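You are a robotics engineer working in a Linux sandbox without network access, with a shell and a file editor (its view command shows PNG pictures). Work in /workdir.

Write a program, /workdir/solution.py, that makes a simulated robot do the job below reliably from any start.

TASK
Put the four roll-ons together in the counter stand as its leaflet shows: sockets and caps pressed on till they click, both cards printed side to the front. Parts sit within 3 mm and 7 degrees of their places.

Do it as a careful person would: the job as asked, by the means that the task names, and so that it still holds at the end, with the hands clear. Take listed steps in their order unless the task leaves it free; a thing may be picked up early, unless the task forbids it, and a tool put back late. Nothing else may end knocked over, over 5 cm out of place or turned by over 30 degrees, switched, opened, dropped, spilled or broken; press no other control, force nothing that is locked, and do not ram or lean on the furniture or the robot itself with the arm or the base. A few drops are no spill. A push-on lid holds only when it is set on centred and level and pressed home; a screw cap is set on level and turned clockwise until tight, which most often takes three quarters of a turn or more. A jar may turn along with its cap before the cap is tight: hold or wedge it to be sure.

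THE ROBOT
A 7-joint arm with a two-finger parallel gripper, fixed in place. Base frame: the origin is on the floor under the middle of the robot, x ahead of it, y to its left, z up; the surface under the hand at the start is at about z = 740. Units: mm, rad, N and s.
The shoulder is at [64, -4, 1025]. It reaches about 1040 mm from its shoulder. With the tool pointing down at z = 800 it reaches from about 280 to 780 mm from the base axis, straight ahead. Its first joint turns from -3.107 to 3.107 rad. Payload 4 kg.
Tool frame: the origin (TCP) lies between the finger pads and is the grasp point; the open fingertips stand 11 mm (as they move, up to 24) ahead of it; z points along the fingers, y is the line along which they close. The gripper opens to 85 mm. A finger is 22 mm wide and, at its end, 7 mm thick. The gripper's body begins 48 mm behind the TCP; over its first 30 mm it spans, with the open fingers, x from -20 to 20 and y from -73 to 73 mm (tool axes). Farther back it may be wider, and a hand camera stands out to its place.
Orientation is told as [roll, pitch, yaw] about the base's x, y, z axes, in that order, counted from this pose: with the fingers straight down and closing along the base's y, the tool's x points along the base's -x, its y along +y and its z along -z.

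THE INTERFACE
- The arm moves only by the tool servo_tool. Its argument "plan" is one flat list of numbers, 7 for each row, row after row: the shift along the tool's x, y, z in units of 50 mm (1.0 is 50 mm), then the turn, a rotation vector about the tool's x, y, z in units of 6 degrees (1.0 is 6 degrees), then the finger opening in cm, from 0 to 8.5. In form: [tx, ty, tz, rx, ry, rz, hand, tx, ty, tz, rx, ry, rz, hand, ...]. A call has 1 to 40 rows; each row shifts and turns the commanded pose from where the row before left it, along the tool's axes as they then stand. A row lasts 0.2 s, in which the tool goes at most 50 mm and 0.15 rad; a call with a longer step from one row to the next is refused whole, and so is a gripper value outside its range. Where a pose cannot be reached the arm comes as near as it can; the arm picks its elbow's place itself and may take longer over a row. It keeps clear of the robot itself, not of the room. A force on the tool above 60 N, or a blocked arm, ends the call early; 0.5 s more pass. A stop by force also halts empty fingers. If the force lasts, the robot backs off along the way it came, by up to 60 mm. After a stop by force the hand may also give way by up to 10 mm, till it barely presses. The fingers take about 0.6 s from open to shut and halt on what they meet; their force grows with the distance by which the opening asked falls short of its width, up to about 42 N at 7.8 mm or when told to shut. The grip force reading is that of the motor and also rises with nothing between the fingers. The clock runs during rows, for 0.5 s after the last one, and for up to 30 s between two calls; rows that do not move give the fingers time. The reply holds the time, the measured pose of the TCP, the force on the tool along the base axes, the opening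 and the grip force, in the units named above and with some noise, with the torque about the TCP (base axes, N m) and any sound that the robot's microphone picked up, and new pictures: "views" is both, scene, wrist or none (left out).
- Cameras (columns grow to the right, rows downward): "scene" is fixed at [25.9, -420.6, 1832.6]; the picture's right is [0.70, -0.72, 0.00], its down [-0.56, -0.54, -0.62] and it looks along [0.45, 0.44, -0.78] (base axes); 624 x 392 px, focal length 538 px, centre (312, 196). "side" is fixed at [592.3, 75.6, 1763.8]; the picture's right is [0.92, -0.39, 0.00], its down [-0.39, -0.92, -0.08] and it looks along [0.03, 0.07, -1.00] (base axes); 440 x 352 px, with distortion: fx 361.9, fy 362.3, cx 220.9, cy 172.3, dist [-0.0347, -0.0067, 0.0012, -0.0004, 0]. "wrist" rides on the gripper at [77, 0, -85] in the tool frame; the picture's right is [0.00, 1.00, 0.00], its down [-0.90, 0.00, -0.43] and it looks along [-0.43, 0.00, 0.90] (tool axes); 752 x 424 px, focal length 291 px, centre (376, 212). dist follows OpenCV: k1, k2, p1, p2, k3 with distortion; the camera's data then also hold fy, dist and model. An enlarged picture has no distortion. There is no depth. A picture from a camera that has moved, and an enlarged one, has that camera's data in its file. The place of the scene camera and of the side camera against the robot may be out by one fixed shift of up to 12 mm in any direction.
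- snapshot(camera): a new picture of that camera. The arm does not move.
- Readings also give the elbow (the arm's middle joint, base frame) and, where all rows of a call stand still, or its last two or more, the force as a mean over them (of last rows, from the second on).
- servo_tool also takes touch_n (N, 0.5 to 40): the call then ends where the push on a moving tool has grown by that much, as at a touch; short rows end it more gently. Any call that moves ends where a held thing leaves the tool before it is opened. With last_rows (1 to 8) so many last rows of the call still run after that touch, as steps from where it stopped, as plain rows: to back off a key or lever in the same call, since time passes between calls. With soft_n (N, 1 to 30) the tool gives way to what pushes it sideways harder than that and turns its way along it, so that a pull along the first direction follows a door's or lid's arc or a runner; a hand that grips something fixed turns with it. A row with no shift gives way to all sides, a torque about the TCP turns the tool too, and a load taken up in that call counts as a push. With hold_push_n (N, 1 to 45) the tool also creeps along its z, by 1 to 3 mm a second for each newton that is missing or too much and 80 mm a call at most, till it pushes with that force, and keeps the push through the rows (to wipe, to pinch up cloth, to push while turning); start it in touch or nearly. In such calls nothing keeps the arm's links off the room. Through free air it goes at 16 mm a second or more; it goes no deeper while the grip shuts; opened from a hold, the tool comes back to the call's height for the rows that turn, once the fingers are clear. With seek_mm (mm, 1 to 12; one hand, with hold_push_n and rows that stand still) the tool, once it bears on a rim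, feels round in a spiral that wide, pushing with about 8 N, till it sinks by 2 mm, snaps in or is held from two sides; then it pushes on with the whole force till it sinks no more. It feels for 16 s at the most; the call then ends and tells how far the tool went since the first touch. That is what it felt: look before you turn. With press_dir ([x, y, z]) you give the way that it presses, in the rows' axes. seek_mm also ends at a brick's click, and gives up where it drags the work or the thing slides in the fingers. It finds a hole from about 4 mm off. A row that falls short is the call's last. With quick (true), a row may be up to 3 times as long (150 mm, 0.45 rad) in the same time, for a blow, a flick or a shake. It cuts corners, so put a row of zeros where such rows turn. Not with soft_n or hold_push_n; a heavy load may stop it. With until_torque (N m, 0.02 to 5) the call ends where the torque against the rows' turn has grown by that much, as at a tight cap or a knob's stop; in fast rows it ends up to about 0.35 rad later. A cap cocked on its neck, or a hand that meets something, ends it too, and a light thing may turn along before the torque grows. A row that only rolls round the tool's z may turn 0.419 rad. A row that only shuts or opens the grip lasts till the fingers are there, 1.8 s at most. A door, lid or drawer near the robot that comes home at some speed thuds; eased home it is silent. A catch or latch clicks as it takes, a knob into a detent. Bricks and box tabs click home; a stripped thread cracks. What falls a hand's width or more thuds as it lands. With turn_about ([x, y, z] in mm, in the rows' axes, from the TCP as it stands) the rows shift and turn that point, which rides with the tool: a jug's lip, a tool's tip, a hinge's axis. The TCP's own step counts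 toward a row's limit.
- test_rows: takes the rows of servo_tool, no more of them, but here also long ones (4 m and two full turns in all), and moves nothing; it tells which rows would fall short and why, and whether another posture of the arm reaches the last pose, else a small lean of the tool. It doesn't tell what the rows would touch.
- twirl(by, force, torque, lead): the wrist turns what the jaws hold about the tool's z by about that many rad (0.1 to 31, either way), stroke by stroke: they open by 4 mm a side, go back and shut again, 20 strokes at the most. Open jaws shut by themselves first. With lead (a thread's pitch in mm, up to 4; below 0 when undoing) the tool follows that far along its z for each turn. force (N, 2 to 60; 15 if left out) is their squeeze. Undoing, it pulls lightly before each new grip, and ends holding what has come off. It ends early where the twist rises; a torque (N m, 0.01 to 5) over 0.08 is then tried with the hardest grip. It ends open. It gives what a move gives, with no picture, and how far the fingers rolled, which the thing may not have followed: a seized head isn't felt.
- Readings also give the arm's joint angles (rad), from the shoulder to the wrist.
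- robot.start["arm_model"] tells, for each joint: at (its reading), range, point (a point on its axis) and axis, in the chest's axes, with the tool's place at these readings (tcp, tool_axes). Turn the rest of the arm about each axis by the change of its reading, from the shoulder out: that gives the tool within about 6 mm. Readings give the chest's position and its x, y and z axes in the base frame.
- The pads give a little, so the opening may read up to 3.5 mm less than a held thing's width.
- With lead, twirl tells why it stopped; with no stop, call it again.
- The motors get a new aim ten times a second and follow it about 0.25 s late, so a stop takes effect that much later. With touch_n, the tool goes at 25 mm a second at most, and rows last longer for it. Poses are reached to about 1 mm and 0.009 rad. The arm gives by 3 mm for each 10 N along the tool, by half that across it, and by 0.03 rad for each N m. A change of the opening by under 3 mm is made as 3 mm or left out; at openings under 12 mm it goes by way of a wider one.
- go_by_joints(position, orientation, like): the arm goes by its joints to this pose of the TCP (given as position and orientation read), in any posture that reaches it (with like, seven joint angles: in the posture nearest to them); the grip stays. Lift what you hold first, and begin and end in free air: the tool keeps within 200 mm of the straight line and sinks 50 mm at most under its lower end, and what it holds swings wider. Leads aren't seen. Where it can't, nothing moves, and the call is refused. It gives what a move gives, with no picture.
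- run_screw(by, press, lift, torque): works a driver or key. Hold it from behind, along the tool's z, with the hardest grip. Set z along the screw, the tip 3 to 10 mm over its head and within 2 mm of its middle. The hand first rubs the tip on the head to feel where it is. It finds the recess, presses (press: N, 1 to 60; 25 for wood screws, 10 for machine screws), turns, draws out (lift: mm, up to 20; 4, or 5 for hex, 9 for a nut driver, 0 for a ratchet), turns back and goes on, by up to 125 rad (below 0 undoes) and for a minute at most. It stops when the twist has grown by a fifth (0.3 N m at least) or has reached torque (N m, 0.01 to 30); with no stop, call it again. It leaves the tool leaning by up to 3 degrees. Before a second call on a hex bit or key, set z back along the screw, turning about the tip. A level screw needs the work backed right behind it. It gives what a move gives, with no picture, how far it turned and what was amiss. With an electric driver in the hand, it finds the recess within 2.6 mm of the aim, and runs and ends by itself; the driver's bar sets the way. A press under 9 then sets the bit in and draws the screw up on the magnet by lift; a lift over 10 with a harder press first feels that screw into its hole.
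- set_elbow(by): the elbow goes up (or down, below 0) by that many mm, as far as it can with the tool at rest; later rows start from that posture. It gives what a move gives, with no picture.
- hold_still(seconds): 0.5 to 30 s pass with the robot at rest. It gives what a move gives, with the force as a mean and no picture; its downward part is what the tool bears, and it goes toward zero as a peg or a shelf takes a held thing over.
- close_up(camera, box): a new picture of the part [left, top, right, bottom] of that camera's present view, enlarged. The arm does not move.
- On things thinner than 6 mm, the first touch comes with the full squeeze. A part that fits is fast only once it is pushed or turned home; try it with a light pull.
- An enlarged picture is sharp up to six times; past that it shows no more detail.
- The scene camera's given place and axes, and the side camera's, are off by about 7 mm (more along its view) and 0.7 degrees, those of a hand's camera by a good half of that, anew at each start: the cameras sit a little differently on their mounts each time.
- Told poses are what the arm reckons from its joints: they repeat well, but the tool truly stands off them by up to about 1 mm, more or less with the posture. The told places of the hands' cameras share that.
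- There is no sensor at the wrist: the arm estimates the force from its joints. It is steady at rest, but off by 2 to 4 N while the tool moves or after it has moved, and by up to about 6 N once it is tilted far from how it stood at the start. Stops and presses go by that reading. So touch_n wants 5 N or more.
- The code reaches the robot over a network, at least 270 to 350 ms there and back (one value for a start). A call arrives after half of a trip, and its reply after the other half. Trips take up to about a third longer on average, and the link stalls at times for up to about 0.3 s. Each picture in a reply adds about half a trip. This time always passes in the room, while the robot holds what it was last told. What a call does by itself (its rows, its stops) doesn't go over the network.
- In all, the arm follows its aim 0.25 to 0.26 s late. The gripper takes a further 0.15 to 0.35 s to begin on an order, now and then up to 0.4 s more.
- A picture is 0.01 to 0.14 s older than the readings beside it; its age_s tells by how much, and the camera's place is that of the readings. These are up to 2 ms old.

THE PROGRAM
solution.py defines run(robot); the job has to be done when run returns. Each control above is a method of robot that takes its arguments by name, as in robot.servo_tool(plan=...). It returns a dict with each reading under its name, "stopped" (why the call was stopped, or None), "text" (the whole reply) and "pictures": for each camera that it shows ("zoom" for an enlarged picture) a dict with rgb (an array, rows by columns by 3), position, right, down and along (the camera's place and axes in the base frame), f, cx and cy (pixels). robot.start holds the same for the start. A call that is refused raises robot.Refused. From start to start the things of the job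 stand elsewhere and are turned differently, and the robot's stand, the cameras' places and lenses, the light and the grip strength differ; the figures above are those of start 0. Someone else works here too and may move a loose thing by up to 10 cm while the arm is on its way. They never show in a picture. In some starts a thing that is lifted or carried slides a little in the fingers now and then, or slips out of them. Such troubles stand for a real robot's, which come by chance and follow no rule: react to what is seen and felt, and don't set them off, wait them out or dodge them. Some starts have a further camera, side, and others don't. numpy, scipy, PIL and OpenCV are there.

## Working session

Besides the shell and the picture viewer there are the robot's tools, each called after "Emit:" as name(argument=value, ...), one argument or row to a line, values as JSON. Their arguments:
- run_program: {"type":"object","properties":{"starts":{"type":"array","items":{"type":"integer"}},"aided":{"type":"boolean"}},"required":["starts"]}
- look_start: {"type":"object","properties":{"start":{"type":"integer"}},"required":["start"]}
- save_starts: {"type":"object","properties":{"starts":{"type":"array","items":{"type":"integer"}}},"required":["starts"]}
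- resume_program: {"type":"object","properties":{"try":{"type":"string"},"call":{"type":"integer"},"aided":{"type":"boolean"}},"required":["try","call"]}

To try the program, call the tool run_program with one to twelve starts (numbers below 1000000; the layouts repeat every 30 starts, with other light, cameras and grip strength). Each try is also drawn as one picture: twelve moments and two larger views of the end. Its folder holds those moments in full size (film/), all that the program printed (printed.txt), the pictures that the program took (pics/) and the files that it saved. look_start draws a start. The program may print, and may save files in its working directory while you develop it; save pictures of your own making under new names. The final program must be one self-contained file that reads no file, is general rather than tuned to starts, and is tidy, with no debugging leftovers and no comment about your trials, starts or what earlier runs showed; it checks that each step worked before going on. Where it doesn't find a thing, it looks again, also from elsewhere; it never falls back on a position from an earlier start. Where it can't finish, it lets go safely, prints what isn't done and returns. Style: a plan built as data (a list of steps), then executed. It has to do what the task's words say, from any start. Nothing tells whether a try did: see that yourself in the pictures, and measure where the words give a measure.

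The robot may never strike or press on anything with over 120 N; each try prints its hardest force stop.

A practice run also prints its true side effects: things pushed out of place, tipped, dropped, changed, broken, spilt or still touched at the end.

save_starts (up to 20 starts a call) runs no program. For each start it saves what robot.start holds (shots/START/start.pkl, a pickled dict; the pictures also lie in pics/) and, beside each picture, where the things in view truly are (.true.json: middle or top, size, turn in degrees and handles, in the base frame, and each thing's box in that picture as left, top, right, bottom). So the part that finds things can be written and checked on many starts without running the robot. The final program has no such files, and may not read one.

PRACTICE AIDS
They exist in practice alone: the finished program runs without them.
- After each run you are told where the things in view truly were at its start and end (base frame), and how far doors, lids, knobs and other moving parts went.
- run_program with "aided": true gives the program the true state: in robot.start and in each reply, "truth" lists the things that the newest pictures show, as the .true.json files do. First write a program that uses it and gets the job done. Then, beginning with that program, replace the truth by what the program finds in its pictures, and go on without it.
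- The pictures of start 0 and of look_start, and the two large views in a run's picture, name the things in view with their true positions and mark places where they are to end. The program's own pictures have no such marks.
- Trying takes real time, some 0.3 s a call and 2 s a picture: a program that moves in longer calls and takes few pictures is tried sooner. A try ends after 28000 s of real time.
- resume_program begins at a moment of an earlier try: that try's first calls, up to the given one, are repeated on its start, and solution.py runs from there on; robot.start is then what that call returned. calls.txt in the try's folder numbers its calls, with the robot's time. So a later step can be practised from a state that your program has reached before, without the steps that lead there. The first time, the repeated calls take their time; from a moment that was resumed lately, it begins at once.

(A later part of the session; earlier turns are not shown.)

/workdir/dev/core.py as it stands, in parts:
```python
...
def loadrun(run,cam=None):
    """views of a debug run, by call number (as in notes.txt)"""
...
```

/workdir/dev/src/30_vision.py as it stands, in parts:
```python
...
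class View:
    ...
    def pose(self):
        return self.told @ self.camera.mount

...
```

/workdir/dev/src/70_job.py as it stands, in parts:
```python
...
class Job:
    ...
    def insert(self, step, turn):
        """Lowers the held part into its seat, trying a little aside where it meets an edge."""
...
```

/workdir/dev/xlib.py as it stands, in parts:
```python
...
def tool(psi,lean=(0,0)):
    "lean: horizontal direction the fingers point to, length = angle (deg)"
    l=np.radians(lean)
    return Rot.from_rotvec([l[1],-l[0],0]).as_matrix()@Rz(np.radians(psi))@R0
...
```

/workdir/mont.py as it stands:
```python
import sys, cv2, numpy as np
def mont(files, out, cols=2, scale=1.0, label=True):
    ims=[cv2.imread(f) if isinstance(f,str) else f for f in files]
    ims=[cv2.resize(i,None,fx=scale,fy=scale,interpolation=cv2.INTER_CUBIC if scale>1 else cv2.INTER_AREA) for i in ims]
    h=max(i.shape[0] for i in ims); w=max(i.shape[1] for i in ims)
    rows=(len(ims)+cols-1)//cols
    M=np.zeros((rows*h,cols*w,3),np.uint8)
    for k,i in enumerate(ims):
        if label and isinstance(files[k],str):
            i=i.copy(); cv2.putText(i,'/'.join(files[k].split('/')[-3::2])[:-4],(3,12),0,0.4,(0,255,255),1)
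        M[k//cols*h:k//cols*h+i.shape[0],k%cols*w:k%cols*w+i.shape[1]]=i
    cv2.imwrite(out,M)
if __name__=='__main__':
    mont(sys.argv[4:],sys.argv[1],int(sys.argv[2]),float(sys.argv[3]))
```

Emit:
run_program(
  starts=[1,7,9,10,8,13],
)

```text
start 1: the program ran to its end; ended at 816 s after 406 calls; force stops 0; side effects: none; picture: runs/020_start1/film.png
truly, at the start (base frame, mm): wooden counter stand middle [583.0, 68.0, 756.0], turned -92.0 degrees; green well plate middle [366.0, 21.0, 748.0], turned 35.0 degrees; green header card middle [596.0, 438.0, 810.0], turned -3.0 degrees; yellow ticket middle [462.0, 444.0, 768.0], turned -3.0 degrees; brown roll-on bottle middle [710.0, 81.0, 772.0], turned -133.0 degrees; white roller ball middle [355.0, -157.0, 752.0], turned -152.0 degrees; brown roll-on bottle middle [406.0, 351.0, 772.0], turned 71.0 degrees; white roller ball middle [684.0, -18.0, 752.0], turned 97.0 degrees; brown roll-on bottle middle [413.0, 271.0, 772.0], turned 2.0 degrees; white roller ball middle [705.0, -232.0, 752.0], turned -123.0 degrees; brown roll-on bottle middle [498.0, 362.0, 772.0], turned 135.0 degrees; white roller ball middle [707.0, 197.0, 752.0], turned 129.0 degrees; white ball socket middle [406.0, 189.0, 750.0], turned -67.0 degrees; orange cap middle [457.0, -207.0, 760.0], turned -100.0 degrees; white ball socket middle [474.0, 205.0, 750.0], turned 86.0 degrees; orange cap middle [565.0, -218.0, 760.0], turned -67.0 degrees
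truly, at the end (base frame, mm): wooden counter stand middle [583.0, 68.0, 756.0], turned -92.0 degrees; green well plate middle [584.0, 68.0, 764.0], turned 88.0 degrees; green header card middle [628.0, 66.0, 818.0], turned -92.0 degrees; yellow ticket middle [537.0, 70.0, 776.0], turned -92.0 degrees; brown roll-on bottle middle [587.0, 148.0, 788.0], turned -150.0 degrees; white roller ball middle [585.0, 95.0, 831.0], turned -154.0 degrees; brown roll-on bottle middle [585.0, 95.0, 788.0], turned 69.0 degrees; white roller ball middle [584.0, 42.0, 831.0], turned 99.0 degrees; brown roll-on bottle middle [581.0, -13.0, 788.0], turned 0.0 degrees; white roller ball middle [587.0, 149.0, 831.0], turned -147.0 degrees; brown roll-on bottle middle [584.0, 41.0, 788.0], turned 133.0 degrees; white roller ball middle [581.0, -13.0, 831.0], turned 123.0 degrees; white ball socket middle [587.0, 148.0, 822.0], turned -69.0 degrees; orange cap middle [584.0, 41.0, 828.0], turned -102.0 degrees; white ball socket middle [584.0, 41.0, 822.0], turned 84.0 degrees; orange cap middle [581.0, -13.0, 828.0], turned -69.0 degrees
All steps are done.

start 7: the program ran to its end; ended at 548 s after 231 calls; force stops 3, the hardest at 80 N; side effects: none; picture: runs/020_start7/film.png
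truly, at the start (base frame, mm): wooden counter stand middle [600.0, 45.0, 756.0], turned -92.0 degrees; green well plate middle [495.0, 70.0, 748.0], turned -90.0 degrees; green header card middle [743.0, 432.0, 810.0], turned -7.0 degrees; yellow ticket middle [609.0, 446.0, 768.0], turned -7.0 degrees; brown roll-on bottle middle [366.0, 242.0, 772.0], turned 108.0 degrees; white roller ball middle [365.0, 45.0, 752.0], turned -56.0 degrees; brown roll-on bottle middle [362.0, 112.0, 772.0], turned -86.0 degrees; white roller ball middle [705.0, 28.0, 752.0], turned -111.0 degrees; brown roll-on bottle middle [934.0, 275.0, 772.0], turned 76.0 degrees; white roller ball middle [583.0, -209.0, 752.0], turned 75.0 degrees; brown roll-on bottle middle [703.0, 102.0, 772.0], turned 67.0 degrees; white roller ball middle [815.0, -296.0, 752.0], turned 174.0 degrees; white ball socket middle [471.0, 234.0, 750.0], turned -114.0 degrees; orange cap middle [416.0, -102.0, 760.0], turned -108.0 degrees; white ball socket middle [590.0, 263.0, 750.0], turned -76.0 degrees; orange cap middle [503.0, -226.0, 760.0], turned -77.0 degrees
truly, at the end (base frame, mm): wooden counter stand middle [600.0, 45.0, 756.0], turned -92.0 degrees; green well plate middle [600.0, 45.0, 764.0], turned -92.0 degrees; green header card middle [738.0, 465.0, 810.0], turned 9.0 degrees; yellow ticket middle [609.0, 444.0, 768.0], turned 9.0 degrees; brown roll-on bottle middle [600.0, 72.0, 788.0], turned 106.0 degrees; white roller ball middle [365.0, 45.0, 752.0], turned -56.0 degrees; brown roll-on bottle middle [598.0, -36.0, 788.0], turned -117.0 degrees; white roller ball middle [705.0, 28.0, 752.0], turned -111.0 degrees; brown roll-on bottle middle [980.0, 402.0, 772.0], turned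 -33.0 degrees; white roller ball middle [583.0, -209.0, 752.0], turned 75.0 degrees; brown roll-on bottle middle [598.0, 19.0, 788.0], turned 63.0 degrees; white roller ball middle [815.0, -296.0, 752.0], turned 174.0 degrees; white ball socket middle [471.0, 234.0, 750.0], turned -114.0 degrees; orange cap middle [416.0, -102.0, 760.0], turned -108.0 degrees; white ball socket middle [565.0, 292.0, 750.0], turned -66.0 degrees; orange cap middle [503.0, -226.0, 760.0], turned -77.0 degrees
bottle 4: the hand did not get where it was sent (stopped in row 28: the force on the tool passed its limit at 60 N (the readings are from after the stop); the commanded pose is now the measured one)
bottle 4: no such part can be reached
bottle 4: no such part can be reached
bottle 4: no such part can be reached
bottle 4: no such part can be reached
Not done: bottle 4, socket 2, socket 3, socket 1, socket 4, ball 2, ball 3, ball 1, ball 4, cap 2, cap 3, cap 1, cap 4, header card, ticket

start 9: the program ran to its end; ended at 412 s after 174 calls; force stops 0; side effects: none; picture: runs/020_start9/film.png
truly, at the start (base frame, mm): wooden counter stand middle [615.0, 71.0, 756.0], turned -89.0 degrees; green well plate middle [502.0, 78.0, 748.0], turned 87.0 degrees; green header card middle [643.0, 406.0, 810.0], turned 2.0 degrees; yellow ticket middle [510.0, 398.0, 768.0], turned 2.0 degrees; brown roll-on bottle middle [376.0, 267.0, 772.0], turned 85.0 degrees; white roller ball middle [407.0, -251.0, 752.0], turned 84.0 degrees; brown roll-on bottle middle [390.0, 139.0, 772.0], turned -137.0 degrees; white roller ball middle [563.0, -106.0, 752.0], turned -140.0 degrees; brown roll-on bottle middle [633.0, 333.0, 772.0], turned 17.0 degrees; white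 roller ball middle [720.0, -83.0, 752.0], turned -15.0 degrees; brown roll-on bottle middle [658.0, 470.0, 772.0], turned -180.0 degrees; white roller ball middle [726.0, 115.0, 752.0], turned -19.0 degrees; white ball socket middle [554.0, 326.0, 750.0], turned -82.0 degrees; orange cap middle [425.0, -196.0, 760.0], turned -75.0 degrees; white ball socket middle [513.0, 258.0, 750.0], turned 18.0 degrees; orange cap middle [581.0, -229.0, 760.0], turned -79.0 degrees
truly, at the end (base frame, mm): wooden counter stand middle [615.0, 71.0, 756.0], turned -89.0 degrees; green well plate middle [614.0, 71.0, 764.0], turned 90.0 degrees; green header card middle [643.0, 406.0, 810.0], turned 2.0 degrees; yellow ticket middle [510.0, 398.0, 768.0], turned 2.0 degrees; brown roll-on bottle middle [376.0, 267.0, 772.0], turned 85.0 degrees; white roller ball middle [407.0, -251.0, 752.0], turned 84.0 degrees; brown roll-on bottle middle [390.0, 139.0, 772.0], turned -137.0 degrees; white roller ball middle [563.0, -106.0, 752.0], turned -140.0 degrees; brown roll-on bottle middle [633.0, 333.0, 772.0], turned 17.0 degrees; white roller ball middle [720.0, -83.0, 752.0], turned -15.0 degrees; brown roll-on bottle middle [658.0, 470.0, 772.0], turned -180.0 degrees; white roller ball middle [726.0, 115.0, 752.0], turned -19.0 degrees; white ball socket middle [554.0, 326.0, 750.0], turned -82.0 degrees; orange cap middle [425.0, -196.0, 760.0], turned -75.0 degrees; white ball socket middle [513.0, 258.0, 750.0], turned 18.0 degrees; orange cap middle [581.0, -229.0, 760.0], turned -79.0 degrees
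plate: the plate is not in the fingers
plate: no such part can be reached
plate: no such part can be reached
plate: no such part can be reached
plate: no such part can be reached
Not done: plate, bottle 2, bottle 3, bottle 1, bottle 4, socket 2, socket 3, socket 1, socket 4, ball 2, ball 3, ball 1, ball 4, cap 2, cap 3, cap 1, cap 4, header card, ticket

start 10: the program ran to its end; ended at 957 s after 479 calls; force stops 0; side effects: none; picture: runs/020_start10/film.png
truly, at the start (base frame, mm): wooden counter stand middle [608.0, 21.0, 756.0], turned -85.0 degrees; green well plate middle [488.0, 21.0, 748.0], turned -88.0 degrees; green header card middle [616.0, 343.0, 810.0], turned 8.0 degrees; yellow ticket middle [483.0, 323.0, 768.0], turned 8.0 degrees; brown roll-on bottle middle [311.0, 229.0, 772.0], turned -126.0 degrees; white roller ball middle [366.0, -1.0, 752.0], turned -95.0 degrees; brown roll-on bottle middle [792.0, 301.0, 772.0], turned 106.0 degrees; white roller ball middle [390.0, -79.0, 752.0], turned 88.0 degrees; brown roll-on bottle middle [423.0, 248.0, 772.0], turned -65.0 degrees; white roller ball middle [411.0, 98.0, 752.0], turned 99.0 degrees; brown roll-on bottle middle [595.0, 413.0, 772.0], turned 72.0 degrees; white roller ball middle [711.0, 94.0, 752.0], turned -40.0 degrees; white ball socket middle [510.0, 207.0, 750.0], turned -97.0 degrees; orange cap middle [359.0, -154.0, 760.0], turned -111.0 degrees; white ball socket middle [560.0, 248.0, 750.0], turned -96.0 degrees; orange cap middle [471.0, -238.0, 760.0], turned -84.0 degrees
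truly, at the end (base frame, mm): wooden counter stand middle [608.0, 21.0, 756.0], turned -85.0 degrees; green well plate middle [609.0, 20.0, 764.0], turned -85.0 degrees; green header card middle [653.0, 24.0, 818.0], turned -85.0 degrees; yellow ticket middle [562.0, 16.0, 776.0], turned -85.0 degrees; brown roll-on bottle middle [612.0, -7.0, 788.0], turned -121.0 degrees; white roller ball middle [617.0, -61.0, 831.0], turned -91.0 degrees; brown roll-on bottle middle [617.0, -61.0, 788.0], turned 156.0 degrees; white roller ball middle [612.0, -7.0, 831.0], turned 94.0 degrees; brown roll-on bottle middle [607.0, 47.0, 788.0], turned -60.0 degrees; white roller ball middle [607.0, 47.0, 831.0], turned 102.0 degrees; brown roll-on bottle middle [603.0, 101.0, 788.0], turned 77.0 degrees; white roller ball middle [603.0, 102.0, 831.0], turned -55.0 degrees; white ball socket middle [612.0, -7.0, 822.0], turned -92.0 degrees; orange cap middle [607.0, 47.0, 828.0], turned -106.0 degrees; white ball socket middle [617.0, -61.0, 822.0], turned -91.0 degrees; orange cap middle [612.0, -7.0, 828.0], turned -79.0 degrees
All steps are done.

start 8: the program ran to its end; ended at 846 s after 417 calls; force stops 0; side effects: none; picture: runs/020_start8/film.png
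truly, at the start (base frame, mm): wooden counter stand middle [615.0, 170.0, 756.0], turned -90.0 degrees; green well plate middle [425.0, 71.0, 748.0], turned 91.0 degrees; green header card middle [606.0, 525.0, 810.0], turned -2.0 degrees; yellow ticket middle [472.0, 528.0, 768.0], turned -2.0 degrees; brown roll-on bottle middle [424.0, 422.0, 772.0], turned 56.0 degrees; white roller ball middle [337.0, 173.0, 752.0], turned 60.0 degrees; brown roll-on bottle middle [397.0, 358.0, 772.0], turned 2.0 degrees; white roller ball middle [461.0, -157.0, 752.0], turned 127.0 degrees; brown roll-on bottle middle [492.0, 437.0, 772.0], turned 160.0 degrees; white roller ball middle [733.0, 235.0, 752.0], turned 63.0 degrees; brown roll-on bottle middle [496.0, 118.0, 772.0], turned -109.0 degrees; white roller ball middle [495.0, 12.0, 752.0], turned -120.0 degrees; white ball socket middle [469.0, 331.0, 750.0], turned 109.0 degrees; orange cap middle [398.0, -97.0, 760.0], turned -81.0 degrees; white ball socket middle [525.0, 326.0, 750.0], turned -95.0 degrees; orange cap middle [557.0, -89.0, 760.0], turned -119.0 degrees
truly, at the end (base frame, mm): wooden counter stand middle [615.0, 170.0, 756.0], turned -90.0 degrees; green well plate middle [616.0, 171.0, 764.0], turned 90.0 degrees; green header card middle [660.0, 171.0, 818.0], turned -90.0 degrees; yellow ticket middle [570.0, 171.0, 776.0], turned -90.0 degrees; brown roll-on bottle middle [616.0, 199.0, 788.0], turned 56.0 degrees; white roller ball middle [617.0, 145.0, 831.0], turned 57.0 degrees; brown roll-on bottle middle [616.0, 253.0, 788.0], turned 2.0 degrees; white roller ball middle [616.0, 199.0, 831.0], turned 133.0 degrees; brown roll-on bottle middle [617.0, 145.0, 788.0], turned 160.0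 degrees; white roller ball middle [616.0, 90.0, 831.0], turned 52.0 degrees; brown roll-on bottle middle [617.0, 91.0, 788.0], turned -109.0 degrees; white roller ball middle [617.0, 253.0, 831.0], turned -120.0 degrees; white ball socket middle [617.0, 91.0, 822.0], turned 110.0 degrees; orange cap middle [616.0, 199.0, 828.0], turned -81.0 degrees; white ball socket middle [616.0, 253.0, 822.0], turned -95.0 degrees; orange cap middle [617.0, 145.0, 828.0], turned -119.0 degrees
All steps are done.

start 13: the program ran to its end; ended at 499 s after 219 calls; force stops 0; side effects: none; picture: runs/020_start13/film.png
truly, at the start (base frame, mm): wooden counter stand middle [621.0, 8.0, 756.0], turned -90.0 degrees; green well plate middle [412.0, 26.0, 748.0], turned 20.0 degrees; green header card middle [708.0, 366.0, 810.0], turned 0.0 degrees; yellow ticket middle [574.0, 363.0, 768.0], turned 0.0 degrees; brown roll-on bottle middle [461.0, 339.0, 772.0], turned -168.0 degrees; white roller ball middle [722.0, 65.0, 752.0], turned -69.0 degrees; brown roll-on bottle middle [527.0, 264.0, 772.0], turned -102.0 degrees; white roller ball middle [652.0, -234.0, 752.0], turned -62.0 degrees; brown roll-on bottle middle [315.0, 166.0, 772.0], turned -74.0 degrees; white roller ball middle [519.0, -105.0, 752.0], turned 125.0 degrees; brown roll-on bottle middle [631.0, 287.0, 772.0], turned -30.0 degrees; white roller ball middle [728.0, -86.0, 752.0], turned -26.0 degrees; white ball socket middle [485.0, 192.0, 750.0], turned -79.0 degrees; orange cap middle [484.0, -242.0, 760.0], turned -70.0 degrees; white ball socket middle [594.0, 188.0, 750.0], turned 115.0 degrees; orange cap middle [579.0, -255.0, 760.0], turned -89.0 degrees
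truly, at the end (base frame, mm): wooden counter stand middle [621.0, 8.0, 756.0], turned -90.0 degrees; green well plate middle [364.0, 9.0, 748.0], turned 21.0 degrees; green header card middle [708.0, 366.0, 810.0], turned 0.0 degrees; yellow ticket middle [574.0, 363.0, 768.0], turned 0.0 degrees; brown roll-on bottle middle [461.0, 339.0, 772.0], turned -168.0 degrees; white roller ball middle [722.0, 65.0, 752.0], turned -69.0 degrees; brown roll-on bottle middle [527.0, 264.0, 772.0], turned -102.0 degrees; white roller ball middle [652.0, -234.0, 752.0], turned -62.0 degrees; brown roll-on bottle middle [315.0, 166.0, 772.0], turned -74.0 degrees; white roller ball middle [519.0, -105.0, 752.0], turned 125.0 degrees; brown roll-on bottle middle [631.0, 287.0, 772.0], turned -30.0 degrees; white roller ball middle [728.0, -86.0, 752.0], turned -26.0 degrees; white ball socket middle [485.0, 192.0, 750.0], turned -79.0 degrees; orange cap middle [484.0, -242.0, 760.0], turned -70.0 degrees; white ball socket middle [594.0, 188.0, 750.0], turned 115.0 degrees; orange cap middle [579.0, -255.0, 760.0], turned -89.0 degrees
plate: the plate does not go in
plate: no such part can be reached
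plate: no such part can be reached
plate: no such part can be reached
plate: no such part can be reached
Not done: plate, bottle 2, bottle 3, bottle 1, bottle 4, socket 2, socket 3, socket 1, socket 4, ball 2, ball 3, ball 1, ball 4, cap 2, cap 3, cap 1, cap 4, header card, ticket
```

```bash
cd /workdir; for s in 9 13; do echo "#### $s"; cut -c1-330 runs/020_start$s/notes.txt | head -60; done
```

```text
#### 9
   0 ==== looking round 0
  28 travel 25.6 3 [620.  76. 900.] [-90.   0.  -0.]
  31 travel 52.9 3 [580.  76. 900.] [-180.    34.4   -0. ]
  34 travel 1.8 5 [620.  76. 900.] [-270.   -0.    0.]
  38 calibrate 0.44 4739
  38 calibrate 0.94 4879
  38 stock 19 [487.3 989.7 809.2] [('ba', 405, -250), ('ba', 561, -105), ('ba', 717, -83), ('ba', 724, 115), ('bo', 373, 267), ('bo', 387, 139), ('bo', 631, 333), ('bo', 657, 469), ('ca', 423, -195), ('ca', 579, -228), ('ca', 649, -207), ('ca', 712, -219), ('he', 642, 402), ('pl', 500, 78), ('so', 510, 257), ('so', 552, 326), ('
  38 ==== plate 0
  38 choose 6.7 [500.1  78.3 738.9] [-183.3   -0.     0. ] 16 0
  39 travel 0.0 5 [500.1  78.3 798.9] [-183.3   -0.     0. ]
  42 found 0.86 776 [-0.3  0.1  0. ]
  46 grip 0.75 329 [ 0.7  0.1 -0.5] [-0.1 -0.4 -0. ]
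  46 travel 0.0 5 [612.1  70.8 813.8] [-179.5    0.    -0. ]
  48 stand 0.81 227 [-0.   0.3]
  49 grip 0.78 329 [ 0.5  0.  -0.5] [-0.1 -0.3 -0.1]
  50    !! 114.2 [612.6, 70.7, 798.4] 0.0 {'stopped': 'stopped in row 4: the held thing left the tool; the commanded pose is now the measured one'}
  51 gap 13.0 [-0.1  0.4]
  52 TROUBLE the plate is not in the fingers
  52 ==== plate 1
  54 travel 0.0 5 [ 550.   40. 1060.] [-180.    20.6   -0. ]
  82 follow 0.83 3121 [ 0.1 -0.6]
  82 stock 18 [487.5 989.5 773.6] [('ba', 405, -250), ('ba', 561, -105), ('ba', 717, -82), ('ba', 724, 116), ('bo', 373, 267), ('bo', 387, 139), ('bo', 631, 333), ('bo', 657, 469), ('ca', 423, -195), ('ca', 578, -228), ('ca', 648, -207), ('ca', 712, -219), ('he', 642, 402), ('so', 510, 257), ('so', 552, 326), ('so', 586, 252), (
  82 TROUBLE no such part can be reached
  82 ==== plate 2
  83 travel 0.0 5 [ 550.   40. 1060.] [-180.    20.6   -0. ]
 112 follow 0.81 2868 [-0.   0.1]
 112 stock 18 [487.7 989.7 842.1] [('ba', 405, -250), ('ba', 561, -105), ('ba', 717, -83), ('ba', 724, 115), ('bo', 373, 268), ('bo', 387, 139), ('bo', 631, 332), ('bo', 657, 469), ('ca', 424, -195), ('ca', 579, -228), ('ca', 649, -207), ('ca', 712, -219), ('he', 642, 402), ('so', 510, 257), ('so', 552, 325), ('so', 586, 252), (
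 112 TROUBLE no such part can be reached
 112 ==== plate 3
 113 travel 0.0 5 [ 550.   40. 1060.] [-180.    20.6   -0. ]
 142 follow 0.84 3229 [-0.1  0. ]
 142 stock 18 [487.8 989.9 820.6] [('ba', 405, -250), ('ba', 561, -105), ('ba', 717, -83), ('ba', 724, 115), ('bo', 373, 267), ('bo', 387, 139), ('bo', 631, 333), ('bo', 657, 469), ('ca', 424, -195), ('ca', 579, -228), ('ca', 649, -207), ('ca', 712, -219), ('he', 642, 401), ('so', 510, 258), ('so', 552, 326), ('so', 586, 252), (
 142 TROUBLE no such part can be reached
 142 ==== plate 4
 143 travel 0.0 5 [ 550.   40. 1060.] [-180.    20.6   -0. ]
 172 follow 0.82 3113 [ 0.3 -0. ]
 172 stock 18 [487.7 989.7 770.6] [('ba', 405, -250), ('ba', 561, -105), ('ba', 717, -83), ('ba', 724, 115), ('bo', 373, 267), ('bo', 387, 139), ('bo', 631, 333), ('bo', 657, 469), ('ca', 423, -195), ('ca', 578, -228), ('ca', 648, -207), ('ca', 712, -219), ('he', 642, 402), ('so', 510, 257), ('so', 552, 326), ('so', 586, 252), (
 172 TROUBLE no such part can be reached
 173 travel 0.0 5 [ 550.   40. 1060.] [-180.    20.6   -0. ]
 174 end, real 508 cpu 139
#### 13
   0 ==== looking round 0
  30 travel 25.4 1 [628.   8. 900.] [-90.   0.  -0.]
  33 travel 52.9 3 [588.   8. 900.] [-180.    34.4   -0. ]
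  36 travel 1.4 3 [628.   8. 900.] [-270.   -0.    0.]
  40 calibrate 0.45 4859
  40 calibrate 0.94 4933
  40 stock 19 [438.4 992.2 806.5] [('ba', 518, -105), ('ba', 651, -234), ('ba', 722, 65), ('ba', 728, -86), ('bo', 315, 166), ('bo', 461, 339), ('bo', 527, 264), ('bo', 631, 287), ('ca', 483, -242), ('ca', 579, -255), ('ca', 667, -288), ('ca', 762, -249), ('he', 708, 363), ('pl', 412, 26), ('so', 484, 191), ('so', 593, 188), ('s
  40 ==== plate 0
  40 choose 7.1 [412.   25.6 740.5] [-249.8   -0.     0. ] 16 0
  41 travel 0.0 5 [412.   25.6 800.5] [-249.8   -0.     0. ]
  44 found 0.63 778 [1.1 1.9 0. ]
  48 grip 0.44 340 [ 0.6 -0.9  0.4] [ 0.1 -0.3  0.1]
  48 travel 0.0 5 [619.5   8.9 816.8] [-180.3   -0.2    0.1]
  50 stand 0.82 227 [0.2 0.3]
  51 grip 0.44 338 [ 0.3 -0.9  0.4] [ 0.  -0.2  0.1]
  53 gap 4.9 [-0.1 -0. ]
  55 grip 0.39 340 [ 0.9 -1.6 -0.5] [-1.9  0.   0.5]
  57 gap 5.4 [ 0.1 -0.4]
  59 grip 0.4 340 [ 0.9 -1.7 -0.5] [-1.8  0.   0.5]
  61 gap 4.5 [ 1.2 -0.2]
  63 grip 0.43 339 [ 0.3 -1.6 -0.1] [-2.  -0.1  0.1]
  65 gap 5.0 [-2.  -0.3]
  67 grip 0.43 340 [ 0.2 -1.6 -0. ] [-2.1 -0.1  0.1]
  69 gap 4.6 [-0.4  1.8]
  71 grip 0.43 340 [ 0.2 -1.6 -0.1] [-2.1 -0.2  0.1]
  73 gap 5.4 [-0.5 -1.6]
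  75 grip 0.44 337 [ 0.3 -1.5 -0.2] [-2.  -0.2  0.1]
  77 gap 4.6 [0.9 0.7]
  79 grip 0.38 340 [ 1.  -1.7 -0.9] [-1.7  0.   0.5]
  81 gap 4.8 [-1.7 -1.4]
  83 grip 0.39 340 [ 0.9 -1.6 -0.5] [-1.9 -0.   0.5]
  85 gap 5.2 [-1.5  1.1]
  87 grip 0.43 337 [ 0.2 -1.6 -0.1] [-2.1 -0.2  0. ]
  89 gap 5.0 [ 0.3 -1.1]
  90 TROUBLE the plate does not go in
  90 ==== plate 1
  92 travel 0.0 5 [412.8  29.1 798.8] [-249.4    0.     0.2]
  94 grip 0.44 340 [ 0.5 -1.5 -0.1] [-1.8 -0.4  0.1]
  97 travel 0.0 5 [ 550.   40. 1060.] [-180.    20.6   -0. ]
 126 follow 0.92 3262 [-0.2 -0.2]
 126 stock 18 [439.2 992.9 772.9] [('ba', 518, -105), ('ba', 651, -234), ('ba', 722, 65), ('ba', 727, -86), ('bo', 315, 166), ('bo', 461, 339), ('bo', 527, 264), ('bo', 631, 287), ('ca', 484, -242), ('ca', 579, -255), ('ca', 667, -289), ('ca', 762, -250), ('he', 708, 364), ('so', 484, 191), ('so', 593, 188), ('so', 649, 221), ('
 126 TROUBLE no such part can be reached
 126 ==== plate 2
 127 travel 0.0 5 [ 550.   40. 1060.] [-180.    20.6   -0. ]
 157 follow 0.9 3082 [ 0.2 -0.1]
 157 stock 18 [438.3 991.5 842.3] [('ba', 518, -105), ('ba', 651, -234), ('ba', 722, 65), ('ba', 727, -86), ('bo', 315, 166), ('bo', 461, 339), ('bo', 527, 264), ('bo', 631, 287), ('ca', 484, -242), ('ca', 579, -255), ('ca', 667, -289), ('ca', 762, -250), ('he', 708, 363), ('so', 484, 191), ('so', 593, 188), ('so', 649, 221), ('
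 157 TROUBLE no such part can be reached
 157 ==== plate 3
 158 travel 0.0 5 [ 550.   40. 1060.] [-180.    20.6   -0. ]
 187 follow 0.92 3262 [-0.2  0. ]
 187 stock 18 [438.3 991.8 818.8] [('ba', 518, -105), ('ba', 651, -234), ('ba', 722, 65), ('ba', 727, -86), ('bo', 315, 166), ('bo', 461, 339), ('bo', 527, 264), ('bo', 632, 287), ('ca', 484, -242), ('ca', 579, -255), ('ca', 667, -289), ('ca', 762, -250), ('he', 708, 363), ('so', 484, 191), ('so', 593, 188), ('so', 649, 221), ('
 187 TROUBLE no such part can be reached
 187 ==== plate 4
 188 travel 0.0 5 [ 550.   40. 1060.] [-180.    20.6   -0. ]
 217 follow 0.92 3242 [-0.1 -0. ]
 217 stock 18 [439.  992.6 769.8] [('ba', 518, -105), ('ba', 651, -234), ('ba', 722, 65), ('ba', 728, -86), ('bo', 315, 166), ('bo', 461, 339), ('bo', 526, 264), ('bo', 631, 287), ('ca', 483, -242), ('ca', 579, -255), ('ca', 667, -289), ('ca', 762, -250), ('he', 708, 364), ('so', 484, 191), ('so', 593, 188), ('so', 649, 221), ('
 217 TROUBLE no such part can be reached
 218 travel 0.0 5 [ 550.   40. 1060.] [-180.    20.6   -0. ]
 219 end, real 575 cpu 142
```

```bash
cd /workdir; cut -c1-330 runs/020_start7/notes.txt | sed -n '/bottle 4 0/,$p'; head -12 runs/020_start7/notes.txt | cut -c1-600
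```

```text
 104 ==== bottle 4 0
 104 choose 28.6 [934.6 274.1 739.6] [-195.    48.3  -12.9] 30 0
 105 travel 127.0 4 [922.9 277.2 848.8] [-195.    48.3  -12.9]
 106    !! 241.6 [911.2, 291.9, 893.6] 48.8 {'stopped': 'stopped in row 28: the force on the tool passed its limit at 60 N (the readings are from after the stop); the commanded pose is now the measured one'}
 106 TROUBLE the hand did not get where it was sent (stopped in row 28: the force on the tool passed its limit at 60 N (the readings are from after the stop); the commanded pose is now the measured one)
 106 ==== bottle 4 1
 108 travel 29.4 3 [ 550.   40. 1060.] [-180.    20.6   -0. ]
 135    !! 291.0 [767.5, 38.8, 1036.8] 85.2 {'stopped': 'stopped in row 5: the force on the tool passed its limit at 79 N (the readings are from after the stop); the commanded pose is now the measured one'}
 137    !! 293.4 [772.0, 78.6, 1072.9] 85.2 {'stopped': 'stopped in row 4: the force on the tool passed its limit at 80 N (the readings are from after the stop); the commanded pose is now the measured one'}
 138 follow 0.66 3157 [ 0.2 -0.2]
 138 stock 12 [489.3 994.5 761.1] [('ba', 365, 45), ('ba', 583, -210), ('ba', 814, -296), ('ca', 415, -103), ('ca', 503, -226), ('ca', 649, -186), ('ca', 717, -178), ('he', 742, 429), ('so', 470, 234), ('so', 589, 264), ('so', 657, 292), ('ti', 609, 445)]
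 138 TROUBLE no such part can be reached
 138 ==== bottle 4 2
 140 travel 31.0 4 [ 550.   40. 1060.] [-180.    20.6   -0. ]
 169 follow 0.52 2848 [0.1 0.1]
 169 stock 11 [490.4 994.9 841.5] [('ba', 365, 45), ('ba', 583, -210), ('ba', 705, 28), ('ba', 814, -296), ('bo', 980, 402), ('ca', 415, -103), ('ca', 503, -227), ('ca', 650, -186), ('ca', 718, -178), ('so', 470, 234), ('ti', 610, 440)]
 169 TROUBLE no such part can be reached
 169 ==== bottle 4 3
 170 travel 89.7 3 [ 550.   40. 1060.] [-180.    20.6   -0. ]
 199 follow 0.76 3017 [ 0.2 -0. ]
 199 stock 9 [490.4 994.9 804.5] [('ba', 365, 45), ('ba', 583, -210), ('ba', 705, 27), ('ba', 814, -296), ('bo', 980, 402), ('ca', 415, -103), ('ca', 503, -227), ('ca', 649, -186), ('ca', 718, -178)]
 199 TROUBLE no such part can be reached
 199 ==== bottle 4 4
 200 travel 391.8 3 [ 550.   40. 1060.] [-180.    20.6   -0. ]
 229 follow 0.76 3004 [ 0.  -0.1]
 229 stock 9 [474.  993.6 759.3] [('ba', 364, 45), ('ba', 583, -210), ('ba', 705, 27), ('ba', 814, -296), ('bo', 980, 402), ('ca', 415, -103), ('ca', 502, -227), ('ca', 649, -186), ('ca', 718, -178)]
 229 TROUBLE no such part can be reached
 230 travel 732.4 3 [ 550.   40. 1060.] [-180.    20.6   -0. ]
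 231 end, real 622 cpu 148
   0 ==== looking round 0
  29 travel 17.7 3 [596.  40. 900.] [-90.   0.  -0.]
  32 travel 54.0 3 [556.  40. 900.] [-180.    34.4   -0. ]
  35 travel 4.0 3 [596.  40. 900.] [-270.   -0.    0.]
  39 calibrate 0.38 4863
  39 calibrate 0.92 5184
  39 stock 19 [488.8 994.2 795. ] [('ba', 365, 45), ('ba', 583, -210), ('ba', 705, 27), ('ba', 814, -296), ('bo', 360, 112), ('bo', 365, 242), ('bo', 703, 102), ('bo', 935, 274), ('ca', 415, -103), ('ca', 503, -226), ('ca', 649, -186), ('ca', 718, -178), ('he', 742, 429), ('pl', 495, 70), ('so', 470, 234), ('so', 589, 264), ('so', 657, 292), ('so', 721, 235), ('ti', 609, 444)]
  39 ==== plate 0
  39 choose 6.7 [494.8  69.8 739.6] [-180.   -0.   -0.] 16 0
  40 travel 0.0 5 [494.8  69.8 799.6] [-180.   -0.   -0.]
  43 found 0.95 782 [0.1 0.1 0. ]
  47 grip 0.8 338 [ 0.5 -0.   0.2] [-0.  -0.2  0.1]
```

View /workdir/runs/020_start7/film.png

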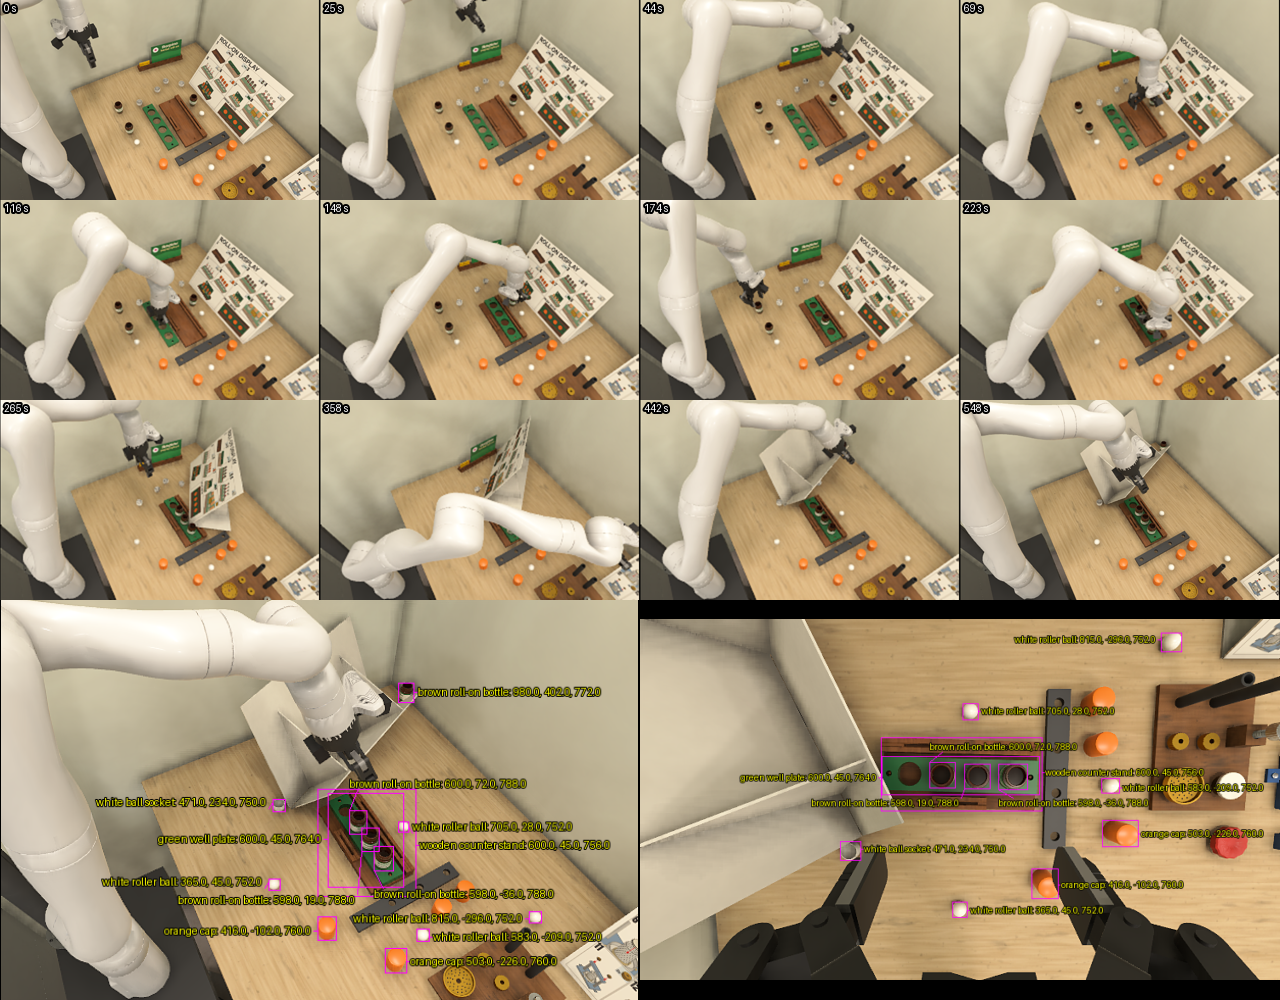

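```bash
cd /workdir; ls runs/020_start7/pics | head -50 | tr '\n' ' '; ls shots/7 shots/7/pics; python3 - <<'E'
import sys; sys.path.insert(0,'dev')
import os; os.chdir('dev')
from core import *
V,cam=loadrun('020_start7')
ks=[k for k in V if k<=39]
print(ks)
ims=[V[k].rgb[...,::-1] for k in ks[:13]]
import cv2
sel=[ims[i] for i in (0,5,6,7,11,12)]
im=np.vstack([np.hstack(sel[i:i+2]) for i in (0,2,4)])
cv2.imwrite('/workdir/v/a.png',im)
for k in ks: print(k,V[k].tool[:3,3].round(),V[k].pose[:3,3].round())
E
```

```text
000_scene.json 000_scene.png 000_side.json 000_side.png 000_wrist.json 000_wrist.png 004_wrist.json 004_wrist.png 008_wrist.json 008_wrist.png 010_wrist.json 010_wrist.png 013_wrist.json 013_wrist.png 015_wrist.json 015_wrist.png 018_wrist.json 018_wrist.png 020_wrist.json 020_wrist.png 023_wrist.json 023_wrist.png 025_wrist.json 025_wrist.png 028_wrist.json 028_wrist.png 030_wrist.json 030_wrist.png 034_wrist.json 034_wrist.png 036_wrist.json 036_wrist.png 040_wrist.json 040_wrist.png 041_zoom.json 041_zoom.png 044_wrist.json 044_wrist.png 045_zoom.json 045_zoom.png 049_wrist.json 049_wrist.png 050_zoom.json 050_zoom.png 054_wrist.json 054_wrist.png 056_zoom.json 056_zoom.png 061_zoom.json 061_zoom.png shots/7:
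pics
start.pkl

shots/7/pics:
000_scene.json
000_scene.png
000_scene.true.json
000_side.json
000_side.png
000_side.true.json
000_wrist.json
000_wrist.png
000_wrist.true.json
[3, 6, 8, 10, 12, 14, 16, 18, 20, 22, 24, 27, 29, 31, 32, 34, 35, 38, 39]
3 [ 549.   39. 1060.] [ 591.   40. 1166.]
6 [ 490. -300. 1051.] [ 554. -300. 1146.]
8 [ 489.  -75. 1050.] [ 553.  -75. 1145.]
10 [ 489.  151. 1050.] [ 553.  151. 1145.]
12 [ 490.  377. 1050.] [ 554.  376. 1145.]
14 [ 659.  380. 1050.] [ 693.  380. 1159.]
16 [ 659.  154. 1050.] [ 693.  154. 1159.]
18 [ 659.  -73. 1049.] [ 693.  -73. 1158.]
20 [ 659. -300. 1049.] [ 693. -300. 1158.]
22 [ 759. -300. 1010.] [ 769. -300. 1123.]
24 [ 759.  -74. 1010.] [ 769.  -74. 1123.]
27 [ 759.  154. 1010.] [ 769.  154. 1124.]
29 [ 758.  381. 1010.] [ 769.  381. 1124.]
31 [595.  40. 900.] [596. 116. 985.]
32 [595.  40. 900.] [596. 116. 985.]
34 [555.  39. 900.] [ 571.   39. 1013.]
35 [555.  39. 900.] [ 571.   39. 1012.]
38 [596.  40. 900.] [596. -37. 985.]
39 [595.  40. 900.] [596. -37. 984.]
```

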